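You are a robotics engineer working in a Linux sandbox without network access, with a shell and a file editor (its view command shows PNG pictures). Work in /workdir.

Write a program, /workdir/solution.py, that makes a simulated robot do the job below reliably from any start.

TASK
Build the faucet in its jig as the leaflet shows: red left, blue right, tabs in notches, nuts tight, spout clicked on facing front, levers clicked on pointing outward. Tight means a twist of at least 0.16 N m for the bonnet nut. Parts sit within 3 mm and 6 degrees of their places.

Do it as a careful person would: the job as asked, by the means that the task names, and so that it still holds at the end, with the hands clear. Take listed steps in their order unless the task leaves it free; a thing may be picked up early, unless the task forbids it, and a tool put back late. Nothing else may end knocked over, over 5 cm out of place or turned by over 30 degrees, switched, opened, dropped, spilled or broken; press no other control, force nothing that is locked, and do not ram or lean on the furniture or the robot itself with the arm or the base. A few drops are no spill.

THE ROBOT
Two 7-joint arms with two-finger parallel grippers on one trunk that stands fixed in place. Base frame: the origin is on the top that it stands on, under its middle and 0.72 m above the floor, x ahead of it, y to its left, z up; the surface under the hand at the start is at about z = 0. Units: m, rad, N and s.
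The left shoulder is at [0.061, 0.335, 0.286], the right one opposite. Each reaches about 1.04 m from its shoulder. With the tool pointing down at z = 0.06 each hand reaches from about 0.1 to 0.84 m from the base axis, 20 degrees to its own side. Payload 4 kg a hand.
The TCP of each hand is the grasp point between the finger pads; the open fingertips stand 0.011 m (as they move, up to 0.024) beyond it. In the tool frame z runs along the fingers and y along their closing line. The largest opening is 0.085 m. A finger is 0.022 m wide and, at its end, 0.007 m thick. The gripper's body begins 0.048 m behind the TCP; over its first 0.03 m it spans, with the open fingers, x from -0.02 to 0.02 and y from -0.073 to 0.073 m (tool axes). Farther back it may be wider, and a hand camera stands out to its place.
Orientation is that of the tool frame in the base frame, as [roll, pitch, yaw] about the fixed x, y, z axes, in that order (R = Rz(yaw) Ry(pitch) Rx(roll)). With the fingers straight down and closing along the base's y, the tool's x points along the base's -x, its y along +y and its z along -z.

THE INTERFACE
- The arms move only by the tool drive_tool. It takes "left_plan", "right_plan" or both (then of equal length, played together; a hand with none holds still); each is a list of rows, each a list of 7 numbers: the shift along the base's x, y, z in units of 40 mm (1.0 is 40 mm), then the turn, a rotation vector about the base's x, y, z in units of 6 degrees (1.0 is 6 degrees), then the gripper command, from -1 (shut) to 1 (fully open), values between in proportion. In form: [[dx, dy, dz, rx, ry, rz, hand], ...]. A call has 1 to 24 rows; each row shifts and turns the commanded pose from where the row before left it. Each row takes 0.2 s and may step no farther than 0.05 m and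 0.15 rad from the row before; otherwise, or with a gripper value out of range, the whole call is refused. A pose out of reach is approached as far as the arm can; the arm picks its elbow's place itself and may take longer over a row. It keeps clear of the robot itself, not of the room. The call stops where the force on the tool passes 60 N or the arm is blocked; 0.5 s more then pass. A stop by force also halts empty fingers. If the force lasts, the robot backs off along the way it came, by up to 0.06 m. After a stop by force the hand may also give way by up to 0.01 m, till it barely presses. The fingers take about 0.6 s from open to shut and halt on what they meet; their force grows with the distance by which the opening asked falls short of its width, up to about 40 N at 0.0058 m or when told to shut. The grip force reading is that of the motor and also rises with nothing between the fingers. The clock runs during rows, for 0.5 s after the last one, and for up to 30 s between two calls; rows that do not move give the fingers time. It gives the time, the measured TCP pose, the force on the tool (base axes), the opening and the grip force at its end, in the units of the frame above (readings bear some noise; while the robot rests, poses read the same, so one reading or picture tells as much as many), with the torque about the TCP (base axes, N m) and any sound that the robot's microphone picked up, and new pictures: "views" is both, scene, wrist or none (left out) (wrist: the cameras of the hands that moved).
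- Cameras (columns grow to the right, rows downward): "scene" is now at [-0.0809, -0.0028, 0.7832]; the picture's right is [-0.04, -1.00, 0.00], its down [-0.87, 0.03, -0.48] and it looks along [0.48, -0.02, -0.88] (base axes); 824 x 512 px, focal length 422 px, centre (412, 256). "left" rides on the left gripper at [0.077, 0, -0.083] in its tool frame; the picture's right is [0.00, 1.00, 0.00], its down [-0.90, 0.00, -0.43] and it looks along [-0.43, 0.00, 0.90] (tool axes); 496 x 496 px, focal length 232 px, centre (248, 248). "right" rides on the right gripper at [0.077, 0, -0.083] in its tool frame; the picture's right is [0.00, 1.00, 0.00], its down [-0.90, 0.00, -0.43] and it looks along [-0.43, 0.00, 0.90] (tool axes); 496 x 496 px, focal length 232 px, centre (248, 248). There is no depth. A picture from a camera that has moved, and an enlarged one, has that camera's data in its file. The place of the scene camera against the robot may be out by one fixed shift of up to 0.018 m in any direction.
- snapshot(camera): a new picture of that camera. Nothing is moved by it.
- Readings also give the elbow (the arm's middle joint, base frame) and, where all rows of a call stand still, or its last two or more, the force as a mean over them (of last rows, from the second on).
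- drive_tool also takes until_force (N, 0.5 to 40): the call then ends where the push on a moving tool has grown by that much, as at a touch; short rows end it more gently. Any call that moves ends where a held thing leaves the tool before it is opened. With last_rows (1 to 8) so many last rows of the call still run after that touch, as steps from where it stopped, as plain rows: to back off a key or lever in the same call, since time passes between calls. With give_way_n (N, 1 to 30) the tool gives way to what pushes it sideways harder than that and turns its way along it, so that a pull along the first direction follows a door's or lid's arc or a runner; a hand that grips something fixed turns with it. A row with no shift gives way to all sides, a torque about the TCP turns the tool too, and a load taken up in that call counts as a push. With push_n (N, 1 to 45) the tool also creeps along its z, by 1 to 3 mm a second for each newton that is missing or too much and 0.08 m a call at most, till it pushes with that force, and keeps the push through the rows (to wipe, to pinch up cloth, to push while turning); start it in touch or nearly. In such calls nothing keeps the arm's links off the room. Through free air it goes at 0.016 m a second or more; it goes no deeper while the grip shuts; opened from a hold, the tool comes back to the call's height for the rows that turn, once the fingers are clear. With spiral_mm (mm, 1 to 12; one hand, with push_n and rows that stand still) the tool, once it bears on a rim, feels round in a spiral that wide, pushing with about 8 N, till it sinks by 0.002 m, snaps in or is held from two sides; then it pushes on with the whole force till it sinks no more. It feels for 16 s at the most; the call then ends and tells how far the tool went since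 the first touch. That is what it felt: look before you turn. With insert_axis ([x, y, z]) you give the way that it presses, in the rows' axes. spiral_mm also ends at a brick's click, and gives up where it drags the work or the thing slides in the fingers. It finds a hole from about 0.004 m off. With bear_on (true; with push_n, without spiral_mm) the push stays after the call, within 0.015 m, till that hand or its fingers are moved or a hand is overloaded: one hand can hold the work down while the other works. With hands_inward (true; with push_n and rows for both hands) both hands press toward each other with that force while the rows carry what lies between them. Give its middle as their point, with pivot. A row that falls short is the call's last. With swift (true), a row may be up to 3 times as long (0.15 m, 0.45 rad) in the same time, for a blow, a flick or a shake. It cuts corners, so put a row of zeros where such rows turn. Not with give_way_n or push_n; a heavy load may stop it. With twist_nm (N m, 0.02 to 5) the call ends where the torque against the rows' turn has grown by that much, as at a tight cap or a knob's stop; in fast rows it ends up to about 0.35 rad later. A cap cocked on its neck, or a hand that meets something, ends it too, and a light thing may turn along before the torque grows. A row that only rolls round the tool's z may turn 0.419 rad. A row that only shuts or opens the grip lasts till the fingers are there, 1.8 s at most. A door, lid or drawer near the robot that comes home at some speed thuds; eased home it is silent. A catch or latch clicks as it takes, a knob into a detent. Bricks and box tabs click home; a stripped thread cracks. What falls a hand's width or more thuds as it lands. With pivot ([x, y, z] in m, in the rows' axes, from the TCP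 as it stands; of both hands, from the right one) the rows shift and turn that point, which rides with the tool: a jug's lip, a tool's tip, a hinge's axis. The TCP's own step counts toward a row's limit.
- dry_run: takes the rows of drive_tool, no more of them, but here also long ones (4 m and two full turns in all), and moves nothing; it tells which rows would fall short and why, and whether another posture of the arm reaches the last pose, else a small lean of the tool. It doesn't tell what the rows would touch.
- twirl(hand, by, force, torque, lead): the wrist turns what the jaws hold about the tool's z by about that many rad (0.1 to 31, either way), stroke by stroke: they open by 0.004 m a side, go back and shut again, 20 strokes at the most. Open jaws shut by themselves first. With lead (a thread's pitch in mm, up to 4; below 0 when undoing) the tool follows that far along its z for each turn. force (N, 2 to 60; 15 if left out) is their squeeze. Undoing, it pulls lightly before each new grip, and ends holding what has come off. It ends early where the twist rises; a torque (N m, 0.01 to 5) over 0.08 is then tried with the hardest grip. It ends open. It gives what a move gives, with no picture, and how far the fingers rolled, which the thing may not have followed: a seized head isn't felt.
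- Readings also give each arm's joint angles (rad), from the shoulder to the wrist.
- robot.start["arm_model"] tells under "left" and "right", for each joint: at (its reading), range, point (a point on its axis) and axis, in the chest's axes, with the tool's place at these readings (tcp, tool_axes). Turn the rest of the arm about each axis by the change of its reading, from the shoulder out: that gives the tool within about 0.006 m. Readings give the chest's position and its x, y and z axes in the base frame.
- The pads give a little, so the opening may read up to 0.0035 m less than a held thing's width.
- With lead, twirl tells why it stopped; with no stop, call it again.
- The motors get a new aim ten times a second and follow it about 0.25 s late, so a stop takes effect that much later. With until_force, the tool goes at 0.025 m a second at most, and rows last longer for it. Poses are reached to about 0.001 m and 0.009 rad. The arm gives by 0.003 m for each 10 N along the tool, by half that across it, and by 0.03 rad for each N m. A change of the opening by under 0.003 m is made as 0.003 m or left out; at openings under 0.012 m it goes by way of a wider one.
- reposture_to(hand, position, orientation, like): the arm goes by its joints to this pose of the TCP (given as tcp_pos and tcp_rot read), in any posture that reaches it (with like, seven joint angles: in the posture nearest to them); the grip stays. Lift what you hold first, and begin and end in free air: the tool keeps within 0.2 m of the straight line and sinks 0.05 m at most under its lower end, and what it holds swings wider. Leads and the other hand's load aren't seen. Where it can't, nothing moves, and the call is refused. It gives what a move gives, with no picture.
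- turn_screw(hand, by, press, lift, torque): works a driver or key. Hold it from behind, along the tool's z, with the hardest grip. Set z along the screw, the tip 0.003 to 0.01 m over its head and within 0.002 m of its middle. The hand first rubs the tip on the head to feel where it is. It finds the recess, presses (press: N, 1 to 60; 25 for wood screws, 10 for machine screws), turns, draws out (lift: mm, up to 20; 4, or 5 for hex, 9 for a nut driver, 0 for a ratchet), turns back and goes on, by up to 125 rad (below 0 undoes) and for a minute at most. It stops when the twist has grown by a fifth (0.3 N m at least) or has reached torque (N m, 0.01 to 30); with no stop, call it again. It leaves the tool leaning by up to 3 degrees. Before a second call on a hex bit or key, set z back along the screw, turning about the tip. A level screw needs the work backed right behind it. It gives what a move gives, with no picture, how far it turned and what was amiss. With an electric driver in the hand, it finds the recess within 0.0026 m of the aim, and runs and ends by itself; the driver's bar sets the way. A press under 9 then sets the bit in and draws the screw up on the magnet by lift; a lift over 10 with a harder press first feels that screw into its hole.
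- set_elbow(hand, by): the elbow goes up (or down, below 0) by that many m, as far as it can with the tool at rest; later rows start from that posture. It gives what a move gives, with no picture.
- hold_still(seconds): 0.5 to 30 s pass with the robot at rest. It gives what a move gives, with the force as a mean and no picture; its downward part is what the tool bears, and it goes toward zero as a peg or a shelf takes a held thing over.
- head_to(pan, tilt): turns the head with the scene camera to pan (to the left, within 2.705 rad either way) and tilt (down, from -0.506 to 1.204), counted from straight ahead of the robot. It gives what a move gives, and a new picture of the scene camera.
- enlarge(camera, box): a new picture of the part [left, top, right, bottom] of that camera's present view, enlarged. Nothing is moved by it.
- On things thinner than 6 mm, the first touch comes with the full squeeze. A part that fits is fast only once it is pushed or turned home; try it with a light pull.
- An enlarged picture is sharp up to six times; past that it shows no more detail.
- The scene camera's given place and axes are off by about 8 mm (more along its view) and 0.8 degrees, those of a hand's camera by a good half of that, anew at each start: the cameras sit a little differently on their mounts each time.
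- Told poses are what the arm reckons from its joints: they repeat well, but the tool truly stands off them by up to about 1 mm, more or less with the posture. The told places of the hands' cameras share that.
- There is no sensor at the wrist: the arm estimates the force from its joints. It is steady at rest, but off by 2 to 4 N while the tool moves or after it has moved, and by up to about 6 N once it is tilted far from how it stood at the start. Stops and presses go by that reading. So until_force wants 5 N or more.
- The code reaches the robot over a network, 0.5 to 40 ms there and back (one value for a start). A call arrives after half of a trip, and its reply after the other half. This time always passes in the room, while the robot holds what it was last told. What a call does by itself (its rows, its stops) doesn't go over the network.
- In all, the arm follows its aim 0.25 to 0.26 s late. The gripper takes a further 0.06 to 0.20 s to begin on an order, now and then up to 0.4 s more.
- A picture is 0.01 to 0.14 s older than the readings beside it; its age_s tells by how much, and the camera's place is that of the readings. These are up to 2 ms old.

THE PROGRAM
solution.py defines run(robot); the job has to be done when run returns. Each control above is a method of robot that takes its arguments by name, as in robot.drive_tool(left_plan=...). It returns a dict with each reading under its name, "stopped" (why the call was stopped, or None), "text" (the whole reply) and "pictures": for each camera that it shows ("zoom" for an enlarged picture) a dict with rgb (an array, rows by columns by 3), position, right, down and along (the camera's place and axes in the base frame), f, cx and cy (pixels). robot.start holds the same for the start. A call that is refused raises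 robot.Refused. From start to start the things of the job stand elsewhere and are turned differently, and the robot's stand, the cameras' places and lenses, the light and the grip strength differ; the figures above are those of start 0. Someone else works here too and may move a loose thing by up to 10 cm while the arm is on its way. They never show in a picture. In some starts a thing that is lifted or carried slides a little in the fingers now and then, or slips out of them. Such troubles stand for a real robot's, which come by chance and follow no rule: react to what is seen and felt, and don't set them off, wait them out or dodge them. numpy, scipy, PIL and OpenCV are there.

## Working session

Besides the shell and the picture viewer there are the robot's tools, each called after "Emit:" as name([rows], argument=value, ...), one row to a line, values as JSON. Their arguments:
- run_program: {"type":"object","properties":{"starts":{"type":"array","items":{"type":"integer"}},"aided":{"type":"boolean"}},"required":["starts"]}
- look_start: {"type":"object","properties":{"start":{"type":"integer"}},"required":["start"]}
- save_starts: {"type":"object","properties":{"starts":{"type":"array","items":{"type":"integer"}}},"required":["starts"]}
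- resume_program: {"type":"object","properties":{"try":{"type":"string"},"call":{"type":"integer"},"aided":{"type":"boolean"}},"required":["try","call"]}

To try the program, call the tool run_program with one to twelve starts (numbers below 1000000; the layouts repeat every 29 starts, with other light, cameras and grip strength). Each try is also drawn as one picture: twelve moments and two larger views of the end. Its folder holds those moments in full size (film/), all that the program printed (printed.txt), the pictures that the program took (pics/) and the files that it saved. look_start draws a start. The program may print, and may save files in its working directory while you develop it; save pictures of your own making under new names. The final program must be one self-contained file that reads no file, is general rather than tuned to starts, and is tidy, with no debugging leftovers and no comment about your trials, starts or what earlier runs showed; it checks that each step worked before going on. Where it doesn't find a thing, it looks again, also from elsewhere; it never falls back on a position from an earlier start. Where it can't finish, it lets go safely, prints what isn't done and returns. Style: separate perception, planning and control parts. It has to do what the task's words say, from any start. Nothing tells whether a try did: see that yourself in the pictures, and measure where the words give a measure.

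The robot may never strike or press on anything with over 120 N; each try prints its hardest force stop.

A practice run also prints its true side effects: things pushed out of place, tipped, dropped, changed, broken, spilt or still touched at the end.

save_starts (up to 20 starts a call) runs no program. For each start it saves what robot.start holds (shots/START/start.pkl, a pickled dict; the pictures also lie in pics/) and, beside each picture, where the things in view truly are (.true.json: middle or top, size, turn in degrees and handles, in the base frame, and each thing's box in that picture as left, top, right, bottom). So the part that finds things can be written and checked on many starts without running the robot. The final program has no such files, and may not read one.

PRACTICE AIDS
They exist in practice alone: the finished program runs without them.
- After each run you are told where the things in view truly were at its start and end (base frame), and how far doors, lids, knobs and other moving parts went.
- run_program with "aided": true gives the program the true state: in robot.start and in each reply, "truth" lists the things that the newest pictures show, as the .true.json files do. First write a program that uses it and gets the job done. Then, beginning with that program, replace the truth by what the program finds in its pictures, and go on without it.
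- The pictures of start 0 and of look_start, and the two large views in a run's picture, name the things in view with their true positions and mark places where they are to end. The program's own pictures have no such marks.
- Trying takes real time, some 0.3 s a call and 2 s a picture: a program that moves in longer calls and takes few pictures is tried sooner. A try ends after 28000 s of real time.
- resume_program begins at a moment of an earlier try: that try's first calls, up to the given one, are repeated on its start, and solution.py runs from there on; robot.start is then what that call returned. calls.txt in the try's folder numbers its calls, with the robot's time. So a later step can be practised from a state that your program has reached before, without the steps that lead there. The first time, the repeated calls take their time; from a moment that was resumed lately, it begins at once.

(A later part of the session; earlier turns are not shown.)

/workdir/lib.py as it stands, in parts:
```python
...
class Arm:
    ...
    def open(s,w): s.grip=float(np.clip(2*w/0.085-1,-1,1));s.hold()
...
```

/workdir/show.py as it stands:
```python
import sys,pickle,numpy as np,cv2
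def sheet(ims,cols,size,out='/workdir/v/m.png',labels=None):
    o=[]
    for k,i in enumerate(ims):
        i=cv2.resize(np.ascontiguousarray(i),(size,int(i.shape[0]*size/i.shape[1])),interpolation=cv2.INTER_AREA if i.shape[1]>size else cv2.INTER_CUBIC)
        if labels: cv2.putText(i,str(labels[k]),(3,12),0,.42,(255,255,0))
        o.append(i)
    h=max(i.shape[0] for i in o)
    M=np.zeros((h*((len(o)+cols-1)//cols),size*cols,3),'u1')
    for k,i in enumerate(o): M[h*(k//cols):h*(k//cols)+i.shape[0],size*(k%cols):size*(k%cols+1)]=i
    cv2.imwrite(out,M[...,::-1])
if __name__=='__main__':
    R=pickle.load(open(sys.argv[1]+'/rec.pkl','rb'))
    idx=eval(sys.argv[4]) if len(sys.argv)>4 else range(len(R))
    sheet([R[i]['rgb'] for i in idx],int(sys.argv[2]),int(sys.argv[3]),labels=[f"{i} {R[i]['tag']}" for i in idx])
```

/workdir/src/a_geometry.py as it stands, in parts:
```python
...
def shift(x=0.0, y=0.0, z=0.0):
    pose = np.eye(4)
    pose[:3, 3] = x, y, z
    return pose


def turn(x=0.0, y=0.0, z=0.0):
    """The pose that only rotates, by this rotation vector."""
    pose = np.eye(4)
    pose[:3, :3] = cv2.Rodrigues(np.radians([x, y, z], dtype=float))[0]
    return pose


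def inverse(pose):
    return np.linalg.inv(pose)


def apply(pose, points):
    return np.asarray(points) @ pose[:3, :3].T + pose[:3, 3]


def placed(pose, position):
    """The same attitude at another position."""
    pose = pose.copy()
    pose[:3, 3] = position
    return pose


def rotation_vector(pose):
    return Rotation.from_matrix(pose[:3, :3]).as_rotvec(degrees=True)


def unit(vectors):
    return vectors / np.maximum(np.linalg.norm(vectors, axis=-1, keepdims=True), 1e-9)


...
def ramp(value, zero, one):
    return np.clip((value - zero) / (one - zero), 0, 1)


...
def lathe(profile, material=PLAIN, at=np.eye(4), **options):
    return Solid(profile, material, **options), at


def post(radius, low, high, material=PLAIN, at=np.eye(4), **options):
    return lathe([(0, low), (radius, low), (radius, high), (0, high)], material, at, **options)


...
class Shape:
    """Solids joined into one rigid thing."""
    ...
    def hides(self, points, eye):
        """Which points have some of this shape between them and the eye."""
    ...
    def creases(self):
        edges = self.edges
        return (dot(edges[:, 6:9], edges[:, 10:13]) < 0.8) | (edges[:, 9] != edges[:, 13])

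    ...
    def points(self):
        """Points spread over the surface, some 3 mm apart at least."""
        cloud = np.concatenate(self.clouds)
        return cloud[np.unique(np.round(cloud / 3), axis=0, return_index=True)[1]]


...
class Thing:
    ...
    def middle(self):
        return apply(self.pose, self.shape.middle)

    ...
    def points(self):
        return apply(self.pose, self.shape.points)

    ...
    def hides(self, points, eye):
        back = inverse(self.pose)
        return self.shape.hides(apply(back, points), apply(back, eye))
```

View /workdir/v/a.png

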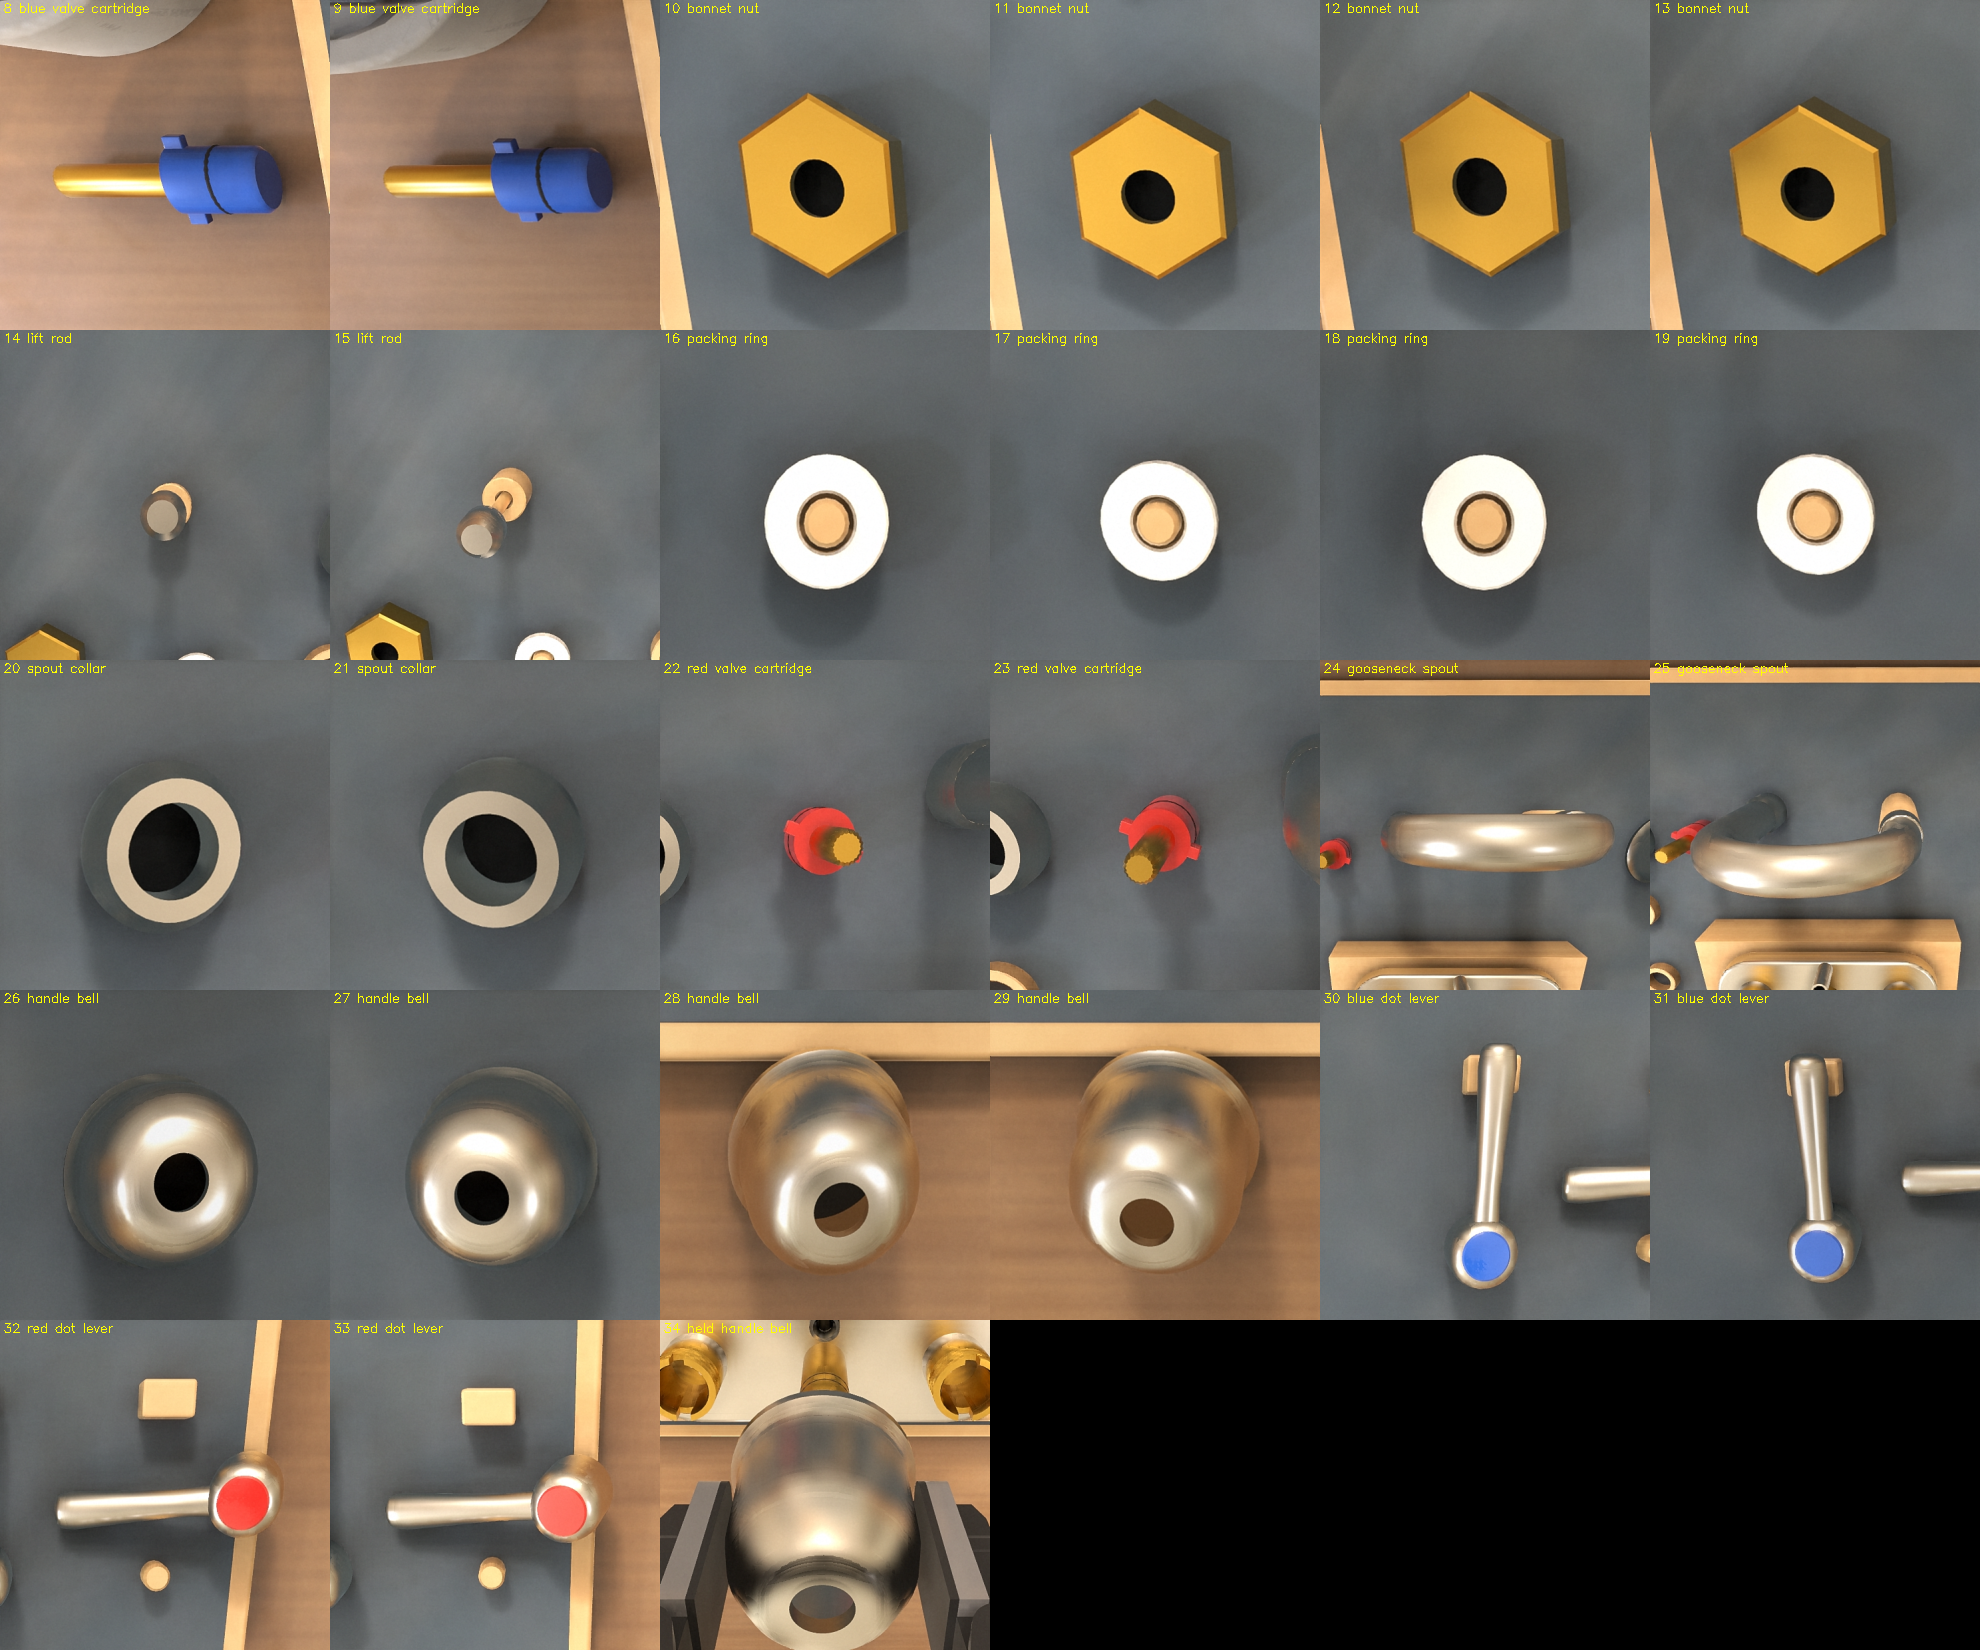

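```bash
cd /workdir; cat > src/b_shapes.py <<'E'


# ======================================================================================
# The kit's shapes. A part's frame has z up along its axis and its origin at its foot.
# ======================================================================================

MAT_TOP = 12.0
BOARD_HALF = np.array([320.0, 135.0])
SEAT_X = 51.0
GUIDE_Y = 23.0
SPOUT_RISE, SPOUT_BEND = 83.5, 46.5


def cartridge_shape(colour):
    """The tabs point along x."""
    return Shape(
        lathe([(0, 0), (7.5, 0), (9, 1.5), (9, 11.4, DARK), (9, 12.6, colour), (9, 26), (4.4, 26, BRASS),
               (4.4, 58), (3.3, 60), (0, 60)], colour, step=1.0),
        box((-12, 12), (-2, 2), (21, 25.99), colour, step=0.7))


def ring_shape():
    return Shape(lathe([(5.2, 0), (11.6, 0), (11.6, 4), (5.2, 4)], WHITE, step=1.0))


def nut_shape():
    """Two of the flats face along x."""
    return Shape(lathe([(0, 0), (15.5, 0), (15.5, 15), (14.5, 16), (0, 16)], BRASS, sides=6),
                 post(5.5, 14, 16.05, DARK, step=1.0), post(12.5, -0.05, 1, PLAIN))


def bell_shape():
    return Shape(lathe([(21.5, 0), (23.5, 0), (23.5, 3), (22, 6), (21.6, 18), (21, 29), (19.5, 37), (17.4, 40.4),
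                        (14.5, 43), (10, 46), (6.2, 46, DARK), (6.2, 44), (18, 36)], STEEL))


def collar_shape():
    return Shape(lathe([(9.1, 0), (17, 0), (17, 10), (14.5, 14), (13.4, 22), (9.1, 22, PLAIN)], STEEL, step=1.2))


def rod_shape():
    return Shape(lathe([(0, 0), (2.2, 0), (2.2, 58.5), (4.5, 58.5), (6.8, 62.5), (6.8, 74), (4.5, 78), (0, 78)],
                       STEEL, step=1.2))


def spout_shape():
    """The arch leads toward x."""
    tube = [(SPOUT_BEND + 10.5 * np.cos(a), 10.5 * np.sin(a)) for a in np.arange(28) * np.pi / 14]
    return Shape(
        lathe(tube, STEEL, shift(SPOUT_BEND, 0, SPOUT_RISE) @ turn(x=90), half=True, step=3),
        lathe([(0, 0), (12, 0), (12, 23), (10.5, 23), (10.5, SPOUT_RISE + 1), (0, SPOUT_RISE + 1)], STEEL, step=2),
        lathe([(0, 60), (11.5, 60), (11.5, 72), (10.5, 72), (10.5, SPOUT_RISE + 1), (0, SPOUT_RISE + 1)], STEEL,
              shift(2 * SPOUT_BEND), step=2))


def lever_shape(colour):
    """The arm points along x."""
    return Shape(
        lathe([(0, 0), (11.5, 0), (11.5, 19), (10.6, 22), (8.5, 24), (7.5, 24.2, colour), (7.2, 24.5), (0, 24.5)],
              STEEL, step=1.2),
        lathe([(0, 5), (4.3, 5), (4.3, 14), (6, 52), (5.6, 57), (3.5, 59.3), (0, 59.5)], STEEL,
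              shift(0, 0, 15) @ turn(y=86.5), step=1.2))


def body_shape():
    """Its frame lies on the table under the spigot; the front is toward -y."""
    seat = [(9.9, 63), (12.4, 63), (12.4, 90), (9.9, 90)]
    return Shape(
        lathe([(0, 46), (28, 46), (28, 61), (27, 63.2), (25, 64), (0, 64)], STEEL, stretch=SEAT_X, step=2.5),
        lathe(seat, BRASS, shift(-SEAT_X)), lathe(seat, BRASS, shift(SEAT_X)),
        lathe([(4.7, 63), (8.4, 63), (8.4, 101), (7, 104), (4.7, 104)], BRASS, step=1.2),
        lathe([(2.6, 63), (5, 63), (5, 88), (3.7, 88, DARK), (2.6, 85)], STEEL, shift(0, GUIDE_Y), step=1.2))


def board_shape():
    """The board with its jig, holders and rests; its frame lies on the table under its middle."""
    half, top = BOARD_HALF[1], MAT_TOP
    pieces = [lathe([(0, 0), (half, 0), (half, top), (half - 7, top, MAT), (0, top)], WOOD,
                    sides=4, stretch=BOARD_HALF[0] - half, step=6),
              box((-92, 92), (-106, -34), (11, 46), WOOD, step=4),
              lathe([(3, 11), (8, 11), (8, 34), (3, 34)], WOOD, shift(-220, 45), step=2),
              post(8, 11, 72, WOOD, shift(52, 50), step=2)]
    for y in (-90, -25):
        pieces += [lathe([(9.5, 11), (13.5, 11), (13.5, 21), (9.5, 21)], WOOD, shift(-150, y), step=2),
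                   lathe([(0, 11), (7.5, 11), (7.5, 20), (4, 20), (4, 26.5), (0, 26.5)], WOOD, shift(-210, y))]
    for x in (225, 285):
        pieces += [post(3.5, 11, 22, WOOD, shift(x, -85)), box((x - 8, x + 8), (-38, -27), (11, 24), WOOD, step=2)]
    return Shape(*pieces)


def fingertip(opening):
    """How far the fingertips stand beyond the TCP."""
    return 24 - 57 * (1 - np.sqrt(1 - (opening / 114 - 0.103) ** 2))


def link(start, end, half_thickness, half_width):
    """A bar of the gripper between two points (y, z) of the tool frame."""
    y, z = np.subtract(end, start)
    frame = shift(0, *start) @ turn(x=np.degrees(np.arctan2(-y, z)))
    return box((-half_width, half_width), (-half_thickness, half_thickness), (-3, np.hypot(y, z) + 3),
               at=frame, step=5)


@functools.cache
def palm_pieces():
    return (box((-20, 20), (-25, 25), (-100, -48), step=6), box((-20, 20), (-72, 72), (-92, -68), step=8),
            post(38, -140, -98, step=9), post(48, -370, -140, step=15),
            box((-52, -30), (-15, 15), (-120, -83), step=7), box((65, 99), (-15, 15), (-115, -83), step=7),
            box((35, 80), (-50, 50), (-175, -133), step=10))


@functools.cache
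def gripper_shape(opening):
    """The hand with its camera and wrist, in the tool frame."""
    y, tip = opening / 2, fingertip(opening)
    finger = [box((-11, 11), (y, y + 7), (tip - 37.5, tip), step=3),
              box((-8, 8), (y + 7, y + 14), (tip - 40, tip - 6.5), step=4),
              link((y + 10, tip - 42), (y + 27, tip - 46), 6, 15),
              link((y + 27, tip - 46), (64, -76), 6, 15),
              link((y + 8, tip - 45), (13, -80), 6, 20)]
    return Shape(*finger, *[(solid, turn(z=180) @ frame) for solid, frame in finger], *palm_pieces())
E
cat > src/c_perception.py <<'E'


# ======================================================================================
# Perception: the shapes are searched for in pictures, then fitted to the edges there.
# ======================================================================================

class Lens:
    """What is learnt about a camera: how it sits on its mount, and its colour cast."""

    def __init__(self):
        self.offset = np.eye(4)
        self.gains = np.ones(3, np.float32)


class View:
    """A picture with its camera's data. `hand` is the gripper that may hide things in it."""

    def __init__(self, picture, lens, hand=None):
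        self.rgb, self.lens, self.hand = picture['rgb'], lens, hand
        self.told = shift(*np.multiply(picture['position'], 1000))
        self.told[:3, :3] = np.transpose([picture['right'], picture['down'], picture['along']])
        self.focal = picture['f']
        self.centre = np.array([picture['cx'], picture['cy']]) - 0.5

    @property
    def pose(self):
        return self.told @ self.lens.offset

    @property
    def eye(self):
        return self.pose[:3, 3]

    def project(self, points):
        local = apply(inverse(self.pose), points)
        return self.focal * local[..., :2] / np.maximum(local[..., 2:], 1) + self.centre

    def covers(self, points, margin=2):
        pixels = self.project(points)
        return ((pixels > margin) & (pixels < np.array(self.rgb.shape[1::-1]) - 1 - margin)).all(-1)

    def on_level(self, pixels, height):
        """Where the rays through these pixels reach that height."""
        flat = (np.asarray(pixels) - self.centre) / self.focal
        rays = flat @ self.pose[:3, :2].T + self.pose[:3, 2]
        return self.eye + rays * (height - self.eye[2]) / np.minimum(rays[..., 2:], -1e-3)

    def pixel_size(self, point):
        return apply(inverse(self.pose), point)[2] / self.focal

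    def reduced(self, factor):
        """This view with coarser pixels."""
        if factor <= 1:
            return self
        view = View.__new__(View)
        view.lens, view.hand, view.told = self.lens, self.hand, self.told
        view.rgb = cv2.resize(self.rgb, None, fx=1 / factor, fy=1 / factor, interpolation=cv2.INTER_AREA)
        view.focal, view.centre = self.focal / factor, (self.centre + 0.5) / factor - 0.5
        return view

    @functools.cached_property
    def gradients(self):
        """Products xx, xy and yy of the relative colour gradient."""
        image = cv2.GaussianBlur(np.log(self.rgb.astype(np.float32) + 25), (0, 0), 0.8)
        gx, gy = (cv2.Scharr(image, -1, *order, scale=1 / 32) for order in ((1, 0), (0, 1)))
        return np.dstack([(gx * gx).mean(2), (gx * gy).mean(2), (gy * gy).mean(2)])

    def materials(self):
        """For each material, how well each pixel fits it."""
        image = cv2.GaussianBlur(self.rgb.astype(np.float32), (0, 0), 0.6) * self.lens.gains + 6
        red, green, blue = np.moveaxis(image, 2, 0)
        warmth = (red - blue) / (red + blue)
        level = cv2.resize(image.max(2), (16, 16), interpolation=cv2.INTER_AREA)
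        level = image.max(2) / np.percentile(level, 35)
        maps = np.zeros((9,) + red.shape, np.float32)
        maps[RED] = ramp(red / green, 1.65, 2.0) * ramp(blue / green, 0.6, 0.75)
        maps[BLUE] = ramp(-warmth, 0.12, 0.24)
        maps[BRASS] = ramp(green / blue, 1.75, 2.2) * ramp(red / green, 2.1, 1.8)
        maps[WHITE] = ramp(self.rgb.min(2), 160, 195) * ramp(warmth, 0.24, 0.17)
        maps[DARK] = ramp(level, 0.75, 0.45)
        maps[STEEL] = ramp(warmth, 0.04, 0.10) * ramp(warmth, 0.40, 0.30)
        maps[MAT] = ramp(np.abs(warmth), 0.2, 0.1) * ramp(image.max(2), 200, 160)
        maps[WOOD] = ramp(warmth, 0.08, 0.18)
        return maps


def sample(image, pixels):
    pixels = np.asarray(pixels, np.float32)
    return cv2.remap(image, pixels[..., 0], pixels[..., 1], cv2.INTER_LINEAR)


def edge_strength(gradients, nx, ny):
    """The gradient across an edge with this normal, less that along it."""
    xx, xy, yy = np.moveaxis(gradients, -1, 0)
    across = xx * nx * nx + 2 * xy * nx * ny + yy * ny * ny
    return np.sqrt(np.maximum(across - 2 * (xx + yy - across), 0))


def saturate(strength, half):
    return strength ** 2 / (strength ** 2 + half ** 2)


def pick_evenly(weights, count):
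    """Indices drawn evenly by weight, and the weight that each stands for."""
    total = np.cumsum(weights)
    if not len(total) or total[-1] <= 0:
        return np.zeros(0, int), np.zeros(0)
    drawn = np.searchsorted(total, (np.arange(count) + (np.arange(count) * 0.618) % 1) * total[-1] / count)
    index, times = np.unique(drawn, return_counts=True)
    return index, times * total[-1] / count


def in_sight(points, view, blockers):
    seen = view.covers(points)
    for thing in [*blockers, *([view.hand] if view.hand else [])]:
        seen[seen] = ~thing.hides(points[seen], view.eye)
    return seen


class Outline:
    """The edges of a thing that a view should show: points of its frame, normals and weights."""

    def __init__(self, thing, view, blockers=(), count=300):
        edges = thing.shape.edges
        eye = apply(inverse(thing.pose), view.eye)
        rays = unit(edges[:, :3] - eye)
        first, second = dot(edges[:, 6:9], rays) < 0, dot(edges[:, 10:13], rays) < 0
        rim = first != second
        keep = rim | (first & thing.shape.creases)
        edges, rays, rim = edges[keep], rays[keep], rim[keep]
        normals = np.cross(edges[:, 3:6], rays)
        lengths = np.linalg.norm(normals, axis=1)
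        smooth = ~thing.shape.creases[keep]
        normals[smooth] = edges[smooth, 6:9] + edges[smooth, 10:13]
        facing = np.maximum(dot(edges[:, 6:9], unit(UP @ thing.pose[:3, :3] - rays)),
                            dot(edges[:, 10:13], unit(UP @ thing.pose[:3, :3] - rays)))
        steel = (edges[:, 9] == STEEL) & (edges[:, 13] == STEEL)
        clarity = np.where(steel & (facing < 0.7), 0.4, 1.0)
        clarity[~rim & (dot(edges[:, 6:9], edges[:, 10:13]) > 0.6) & (edges[:, 9] == edges[:, 13])] *= 0.5
        index, weights = pick_evenly(lengths * clarity, count)
        seen = in_sight(apply(thing.pose, edges[index, :3]), view, [thing, *blockers])
        index = index[seen]
        self.points, self.weights, self.normals = edges[index, :3], weights[seen], unit(normals[index])

    def in_picture(self, pose, view):
        """Pixels of the points, and the edges' normals there."""
        pixels = view.project(apply(pose, self.points))
        rays = unit(self.points - apply(inverse(pose), view.eye))
        along = view.project(apply(pose, self.points + 0.1 * np.cross(self.normals, rays))) - pixels
        return pixels, unit(along[:, ::-1] * [1, -1])


def edge_offsets(view, pixels, normals, reach):
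    """For each point: how far along its normal a picture edge lies, and how sure that is."""
    steps = np.arange(-np.ceil(2.5 * reach) - 1, np.ceil(2.5 * reach) + 2)
    profile = edge_strength(sample(view.gradients, pixels[:, None] + steps[:, None] * normals[:, None]),
                            normals[:, :1], normals[:, 1:])
    before, peak, after = profile[:, :-2], profile[:, 1:-1], profile[:, 2:]
    offsets = steps[1:-1] + 0.5 * (after - before) / np.maximum(2 * peak - before - after, 1e-6)
    votes = ((peak > before) & (peak >= after)) * saturate(peak, 0.025)
    votes = votes * np.exp(-0.5 * np.minimum(np.abs(offsets) / reach, 10) ** 2)
    total = votes.sum(1)
    return (votes * offsets).sum(1) / (total + 1e-9), total / (total + 0.15), votes.max(1)


def nudged(pose, change, pivot):
    """The pose shifted by change[:3] and turned by change[3:] about a pivot, in base axes."""
    return shift(*(pivot + change[:3])) @ turn(*change[3:]) @ shift(*-pivot) @ pose


def fit(thing, views, spread, blockers=(), start=2.0, lens=None):
    """Move a thing till its outline lies on the edges in the views; tell what share was met.

    spread gives the prior's widths for three shifts and three turns in base axes, start how
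    far off the outline may be. With a lens, its offset on the mount is fitted too.
    """
    first, pivot = thing.pose, thing.middle
    first_offset = lens.offset if lens else None
    widths = np.r_[spread, [5, 5, 5, 0.7, 0.7, 0.7]][:12 if lens else 6]
    change = np.zeros(len(widths))

    def put(values):
        thing.pose = nudged(first, values[:6], pivot)
        if lens:
            lens.offset = first_offset @ shift(*values[6:9]) @ turn(*values[9:])

    for reach in np.geomspace(start, 0.3, 4):
        outlines = [(view, Outline(thing, view, blockers)) for view in views]
        outlines = [(view, outline) for view, outline in outlines if len(outline.points) > 5]
        if not outlines:
            return 0.0
        for _ in range(4):
            seen = [outline.in_picture(thing.pose, view) for view, outline in outlines]
            slopes = []
            for probe in np.eye(len(widths)) * 0.05:
                put(change + probe)
                slopes.append(np.concatenate([
                    dot(view.project(apply(thing.pose, outline.points)) - pixels, normals) / 0.05
                    for (view, outline), (pixels, normals) in zip(outlines, seen)]))
            slopes, offsets, weights = np.transpose(slopes), [], []
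            for (view, outline), (pixels, normals) in zip(outlines, seen):
                width = max(reach / view.pixel_size(pivot), 1.0)
                offset, sure, _ = edge_offsets(view, pixels, normals, width)
                offsets.append(offset)
                weights.append(sure * outline.weights / 4 / width ** 2)
            offsets, weights = np.concatenate(offsets), np.concatenate(weights)
            change = change + np.linalg.solve(
                slopes.T * weights @ slopes + np.diag(widths ** -2.0),
                slopes.T @ (weights * offsets) - change / widths ** 2)
            put(change)
    return support(thing, outlines)


def support(thing, outlines):
    """The share of a thing's outline that lies on picture edges."""
    met = total = 0.0
    for view, outline in outlines:
        width = max(0.4 / view.pixel_size(thing.middle), 1.0)
        met += outline.weights @ edge_offsets(view, *outline.in_picture(thing.pose, view), width)[2]
        total += outline.weights.sum()
    return met / total
E
cat > build.sh <<'E'
#!/bin/sh
cd /workdir; cat src/[a-z]_*.py > faucet.py
E
chmod +x build.sh; ./build.sh
cat > dev.py <<'E'
import sys,pickle,time;sys.path.insert(0,'/workdir')
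from faucet import *
from show import sheet
np.set_printoptions(precision=2,suppress=True,linewidth=170)
def load(run): return pickle.load(open(f'/workdir/runs/{run}/rec.pkl','rb'))
def mkview(z,lens):
    hand=None
    if 'tp' in z:
        T=np.eye(4);T[:3,:3]=z['tR'];T[:3,3]=z['tp']*1000;hand=Thing(gripper_shape(round(z.get('opening',.085)*1000)),T)
    return View(z,lens,hand)
def overlay(view,things,blockers=(),S=1,col=(0,255,0),crop=None):
    im=cv2.resize(view.rgb,None,fx=S,fy=S,interpolation=cv2.INTER_CUBIC)
    for t in things:
        o=Outline(t,view,[b for b in blockers if b is not t],count=int(500*S))
        for u in view.project(apply(t.pose,o.points)):
            cv2.circle(im,tuple(np.round(((u+.5)*S-.5)*16).astype(int)),8,col,-1,cv2.LINE_AA,4)
    if crop is not None:
        u=(view.project(crop[0])*S).astype(int);h=int(crop[1]/view.pixel_size(crop[0])*S)
        im=np.pad(im,((h,h),(h,h),(0,0)))[max(u[1],0):u[1]+2*h,max(u[0],0):u[0]+2*h]
    return im
E
cat > /tmp/t.py <<'E'
from dev import *
t0=time.time();BODY=body_shape();BOARD=board_shape();print(time.time()-t0,len(BODY.edges),len(BOARD.edges),time.time()-t0)
L={}
for s in (0,3,7,10,11,13,19,24):
    R=load(f'018_start{s}');lens=Lens();V=[mkview(z,lens) for z in R[1:8]]
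    b=[t for t in R[0]['truth'] if 'body' in t['name']][0]
    body=Thing(BODY,shift(b['centre'][0]*1000,b['centre'][1]*1000)@turn(z=b['yaw']));p0=body.pose
    t0=time.time();q=fit(body,V[3:7]+V[1:2],[5,5,.3,.1,.1,2],start=6,lens=lens);q=fit(body,V[3:7]+V[1:2],[5,5,.3,.1,.1,2],start=1.5,lens=lens)
    print(s,round(q,2),(body.pose-p0)[:3,3],rotation_vector(inverse(p0)@body.pose),lens.offset[:3,3],rotation_vector(lens.offset),round(time.time()-t0,2))
    L[s]=lens.offset
    board=Thing(BOARD,p0@shift(0,70))
    if s==10: sheet([overlay(v,[body,board],[body,board],S=2) for v in V[:3]+V[3:6]],3,660)
pickle.dump(L,open('lens.pkl','wb'))
E
PYTHONPATH=. python /tmp/t.py
```

```text
Traceback (most recent call last):
  File "/tmp/t.py", line 1, in <module>
    from dev import *
  File "/workdir/dev.py", line 2, in <module>
    from faucet import *
  File "/workdir/faucet.py", line 10, in <module>
    import cv2
ModuleNotFoundError: No module named 'cv2'
```

View /workdir/v/m.png

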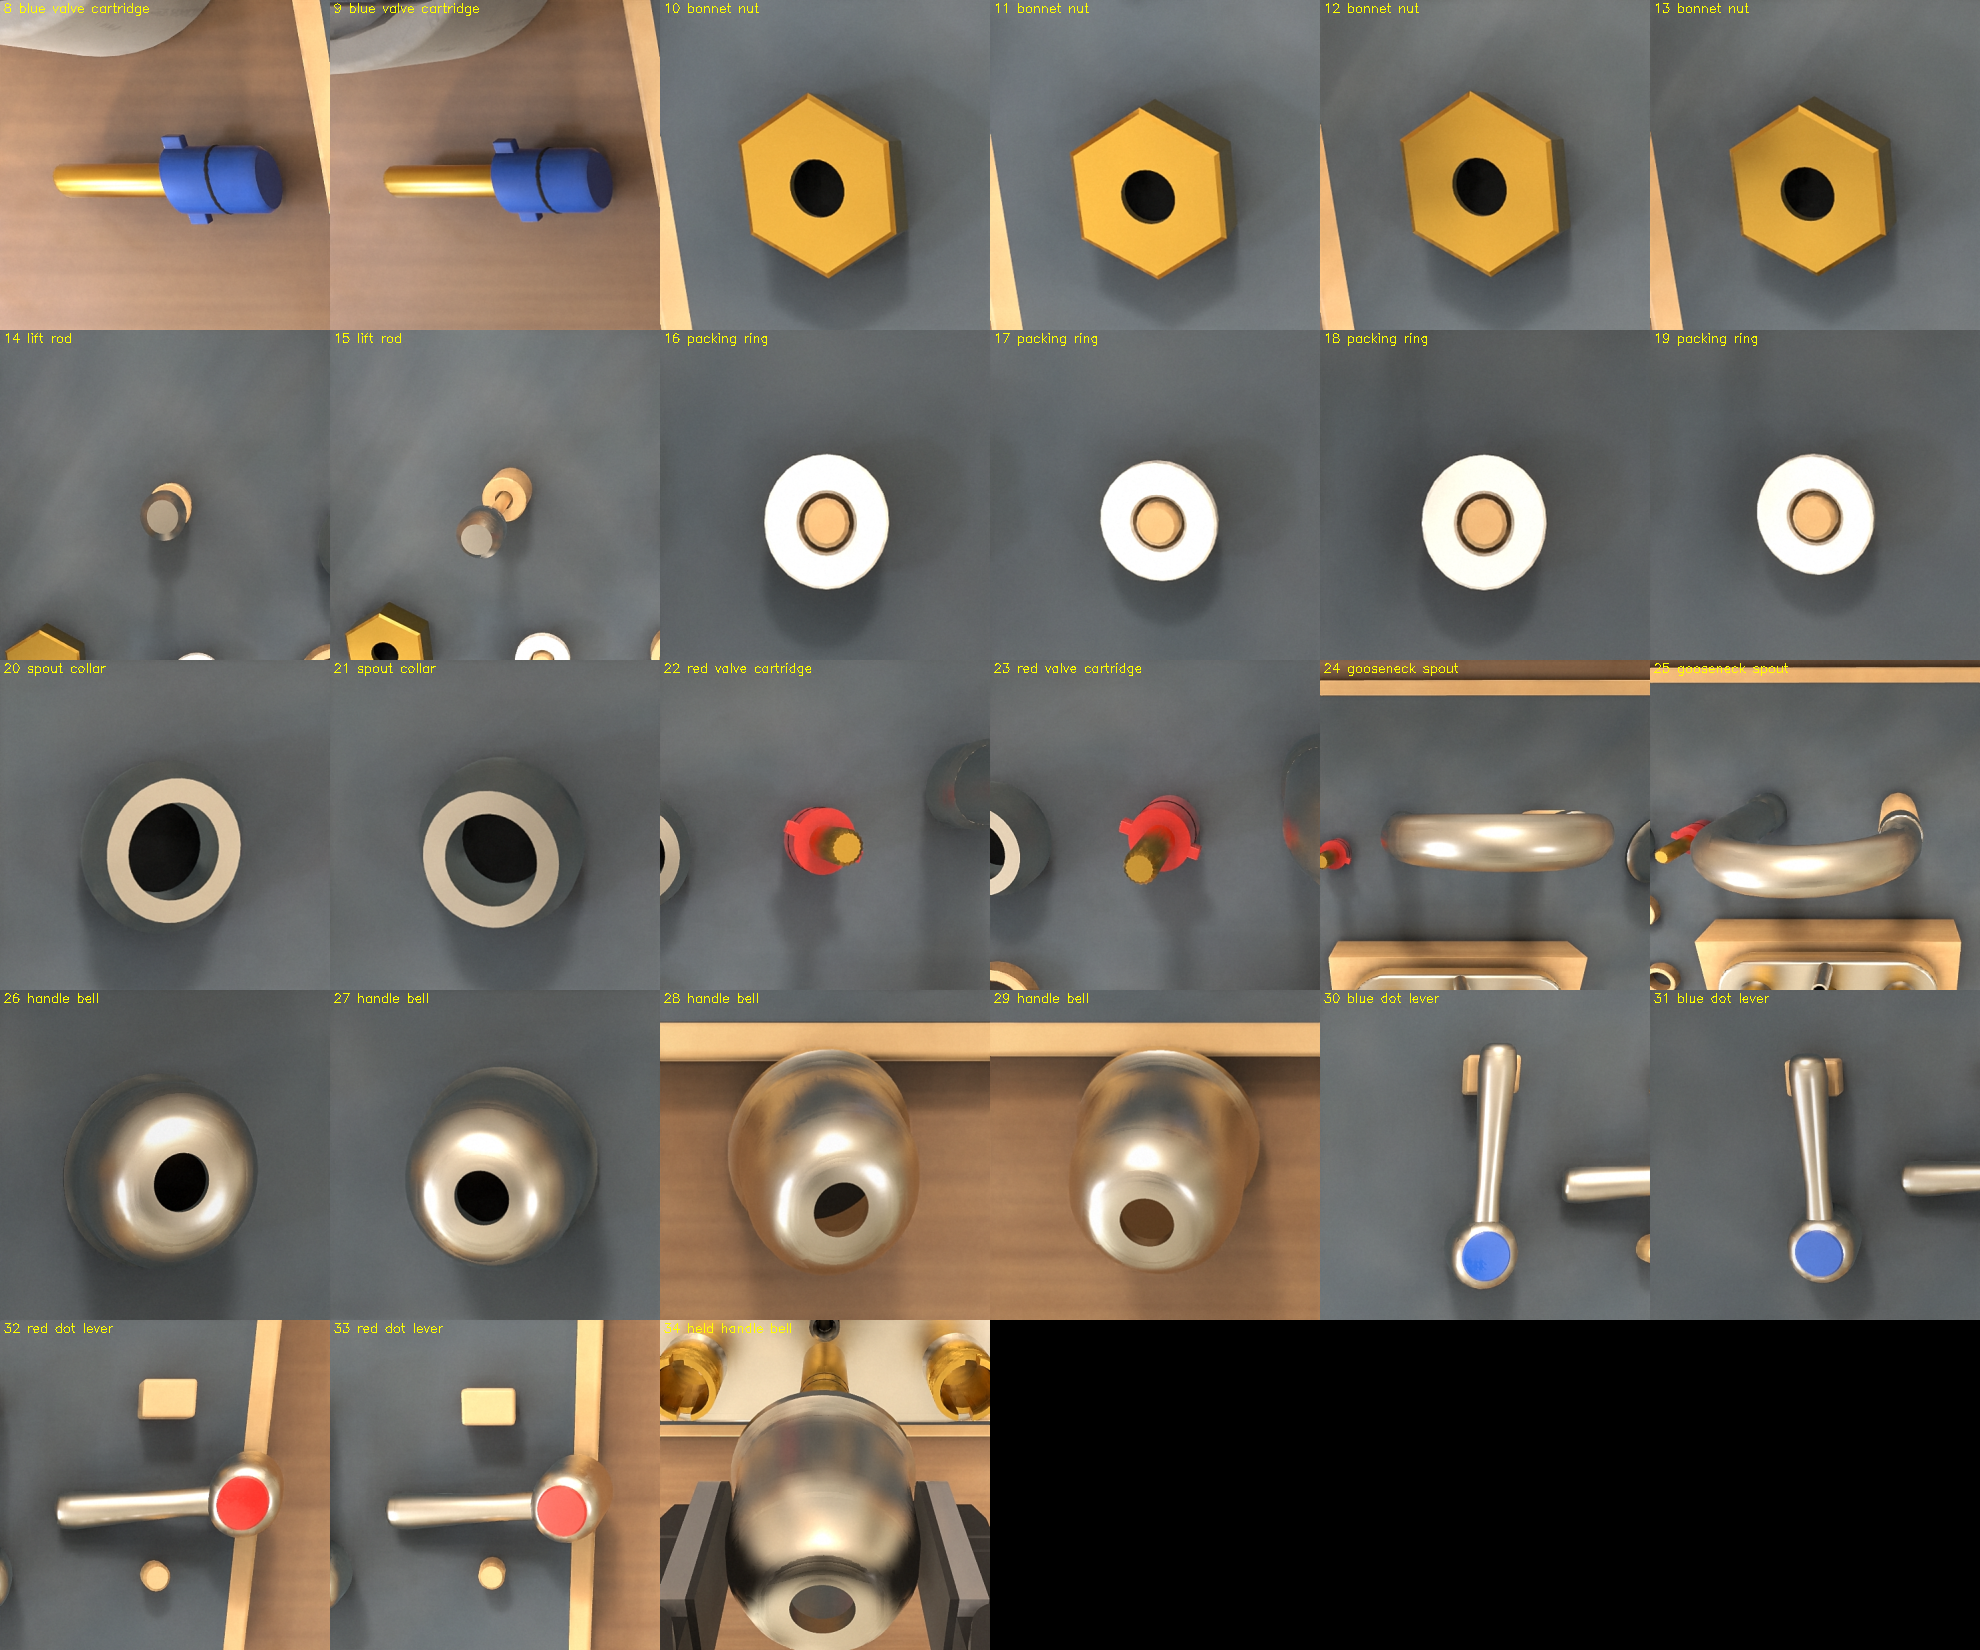

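```bash
cd /workdir; mkdir -p t; cp /tmp/t.py t_cal.py; python t_cal.py
```

```text
0.04356575012207031 9233 4700 0.0721890926361084
0 0.69 [ 0.54 -0.95  0.02] [-0.27 -0.11 -0.28] [ 0.47 -4.5   0.41] [-0.06 -0.13  0.23] 0.39
3 0.7 [-0.6  -0.04 -0.01] [ 0.03 -0.16 -0.11] [-1.39 -1.66 -1.14] [ 0.08 -0.67  0.24] 0.37
7 0.71 [ 0.47 -0.75 -0.03] [ 0.09 -0.2  -0.24] [-4.26  1.83  3.04] [-0.53  0.13  0.33] 0.54
10 0.7 [-0.02  0.49 -0.07] [-0.   -0.03 -0.25] [-6.73  5.17 -5.57] [-0.23 -0.34  0.52] 0.38
11 0.7 [-1.05  0.16  0.06] [-0.04 -0.24 -0.13] [-1.29  0.9   4.41] [-0.14 -0.51  0.38] 0.38
13 0.67 [-0.39  0.24  0.07] [-0.16 -0.07 -0.5 ] [-0.23 -2.58  7.34] [ 0.25 -0.17  0.43] 0.44
19 0.7 [-0.39  0.22 -0.03] [ 0.06 -0.04  0.21] [1.87 3.53 0.26] [ 0.31  0.33 -0.35] 0.45
24 0.69 [-0.46 -0.39 -0.03] [-0.04  0.03 -0.31] [-2.63 -1.32  1.56] [ 0.11  0.4  -0.19] 0.37
```

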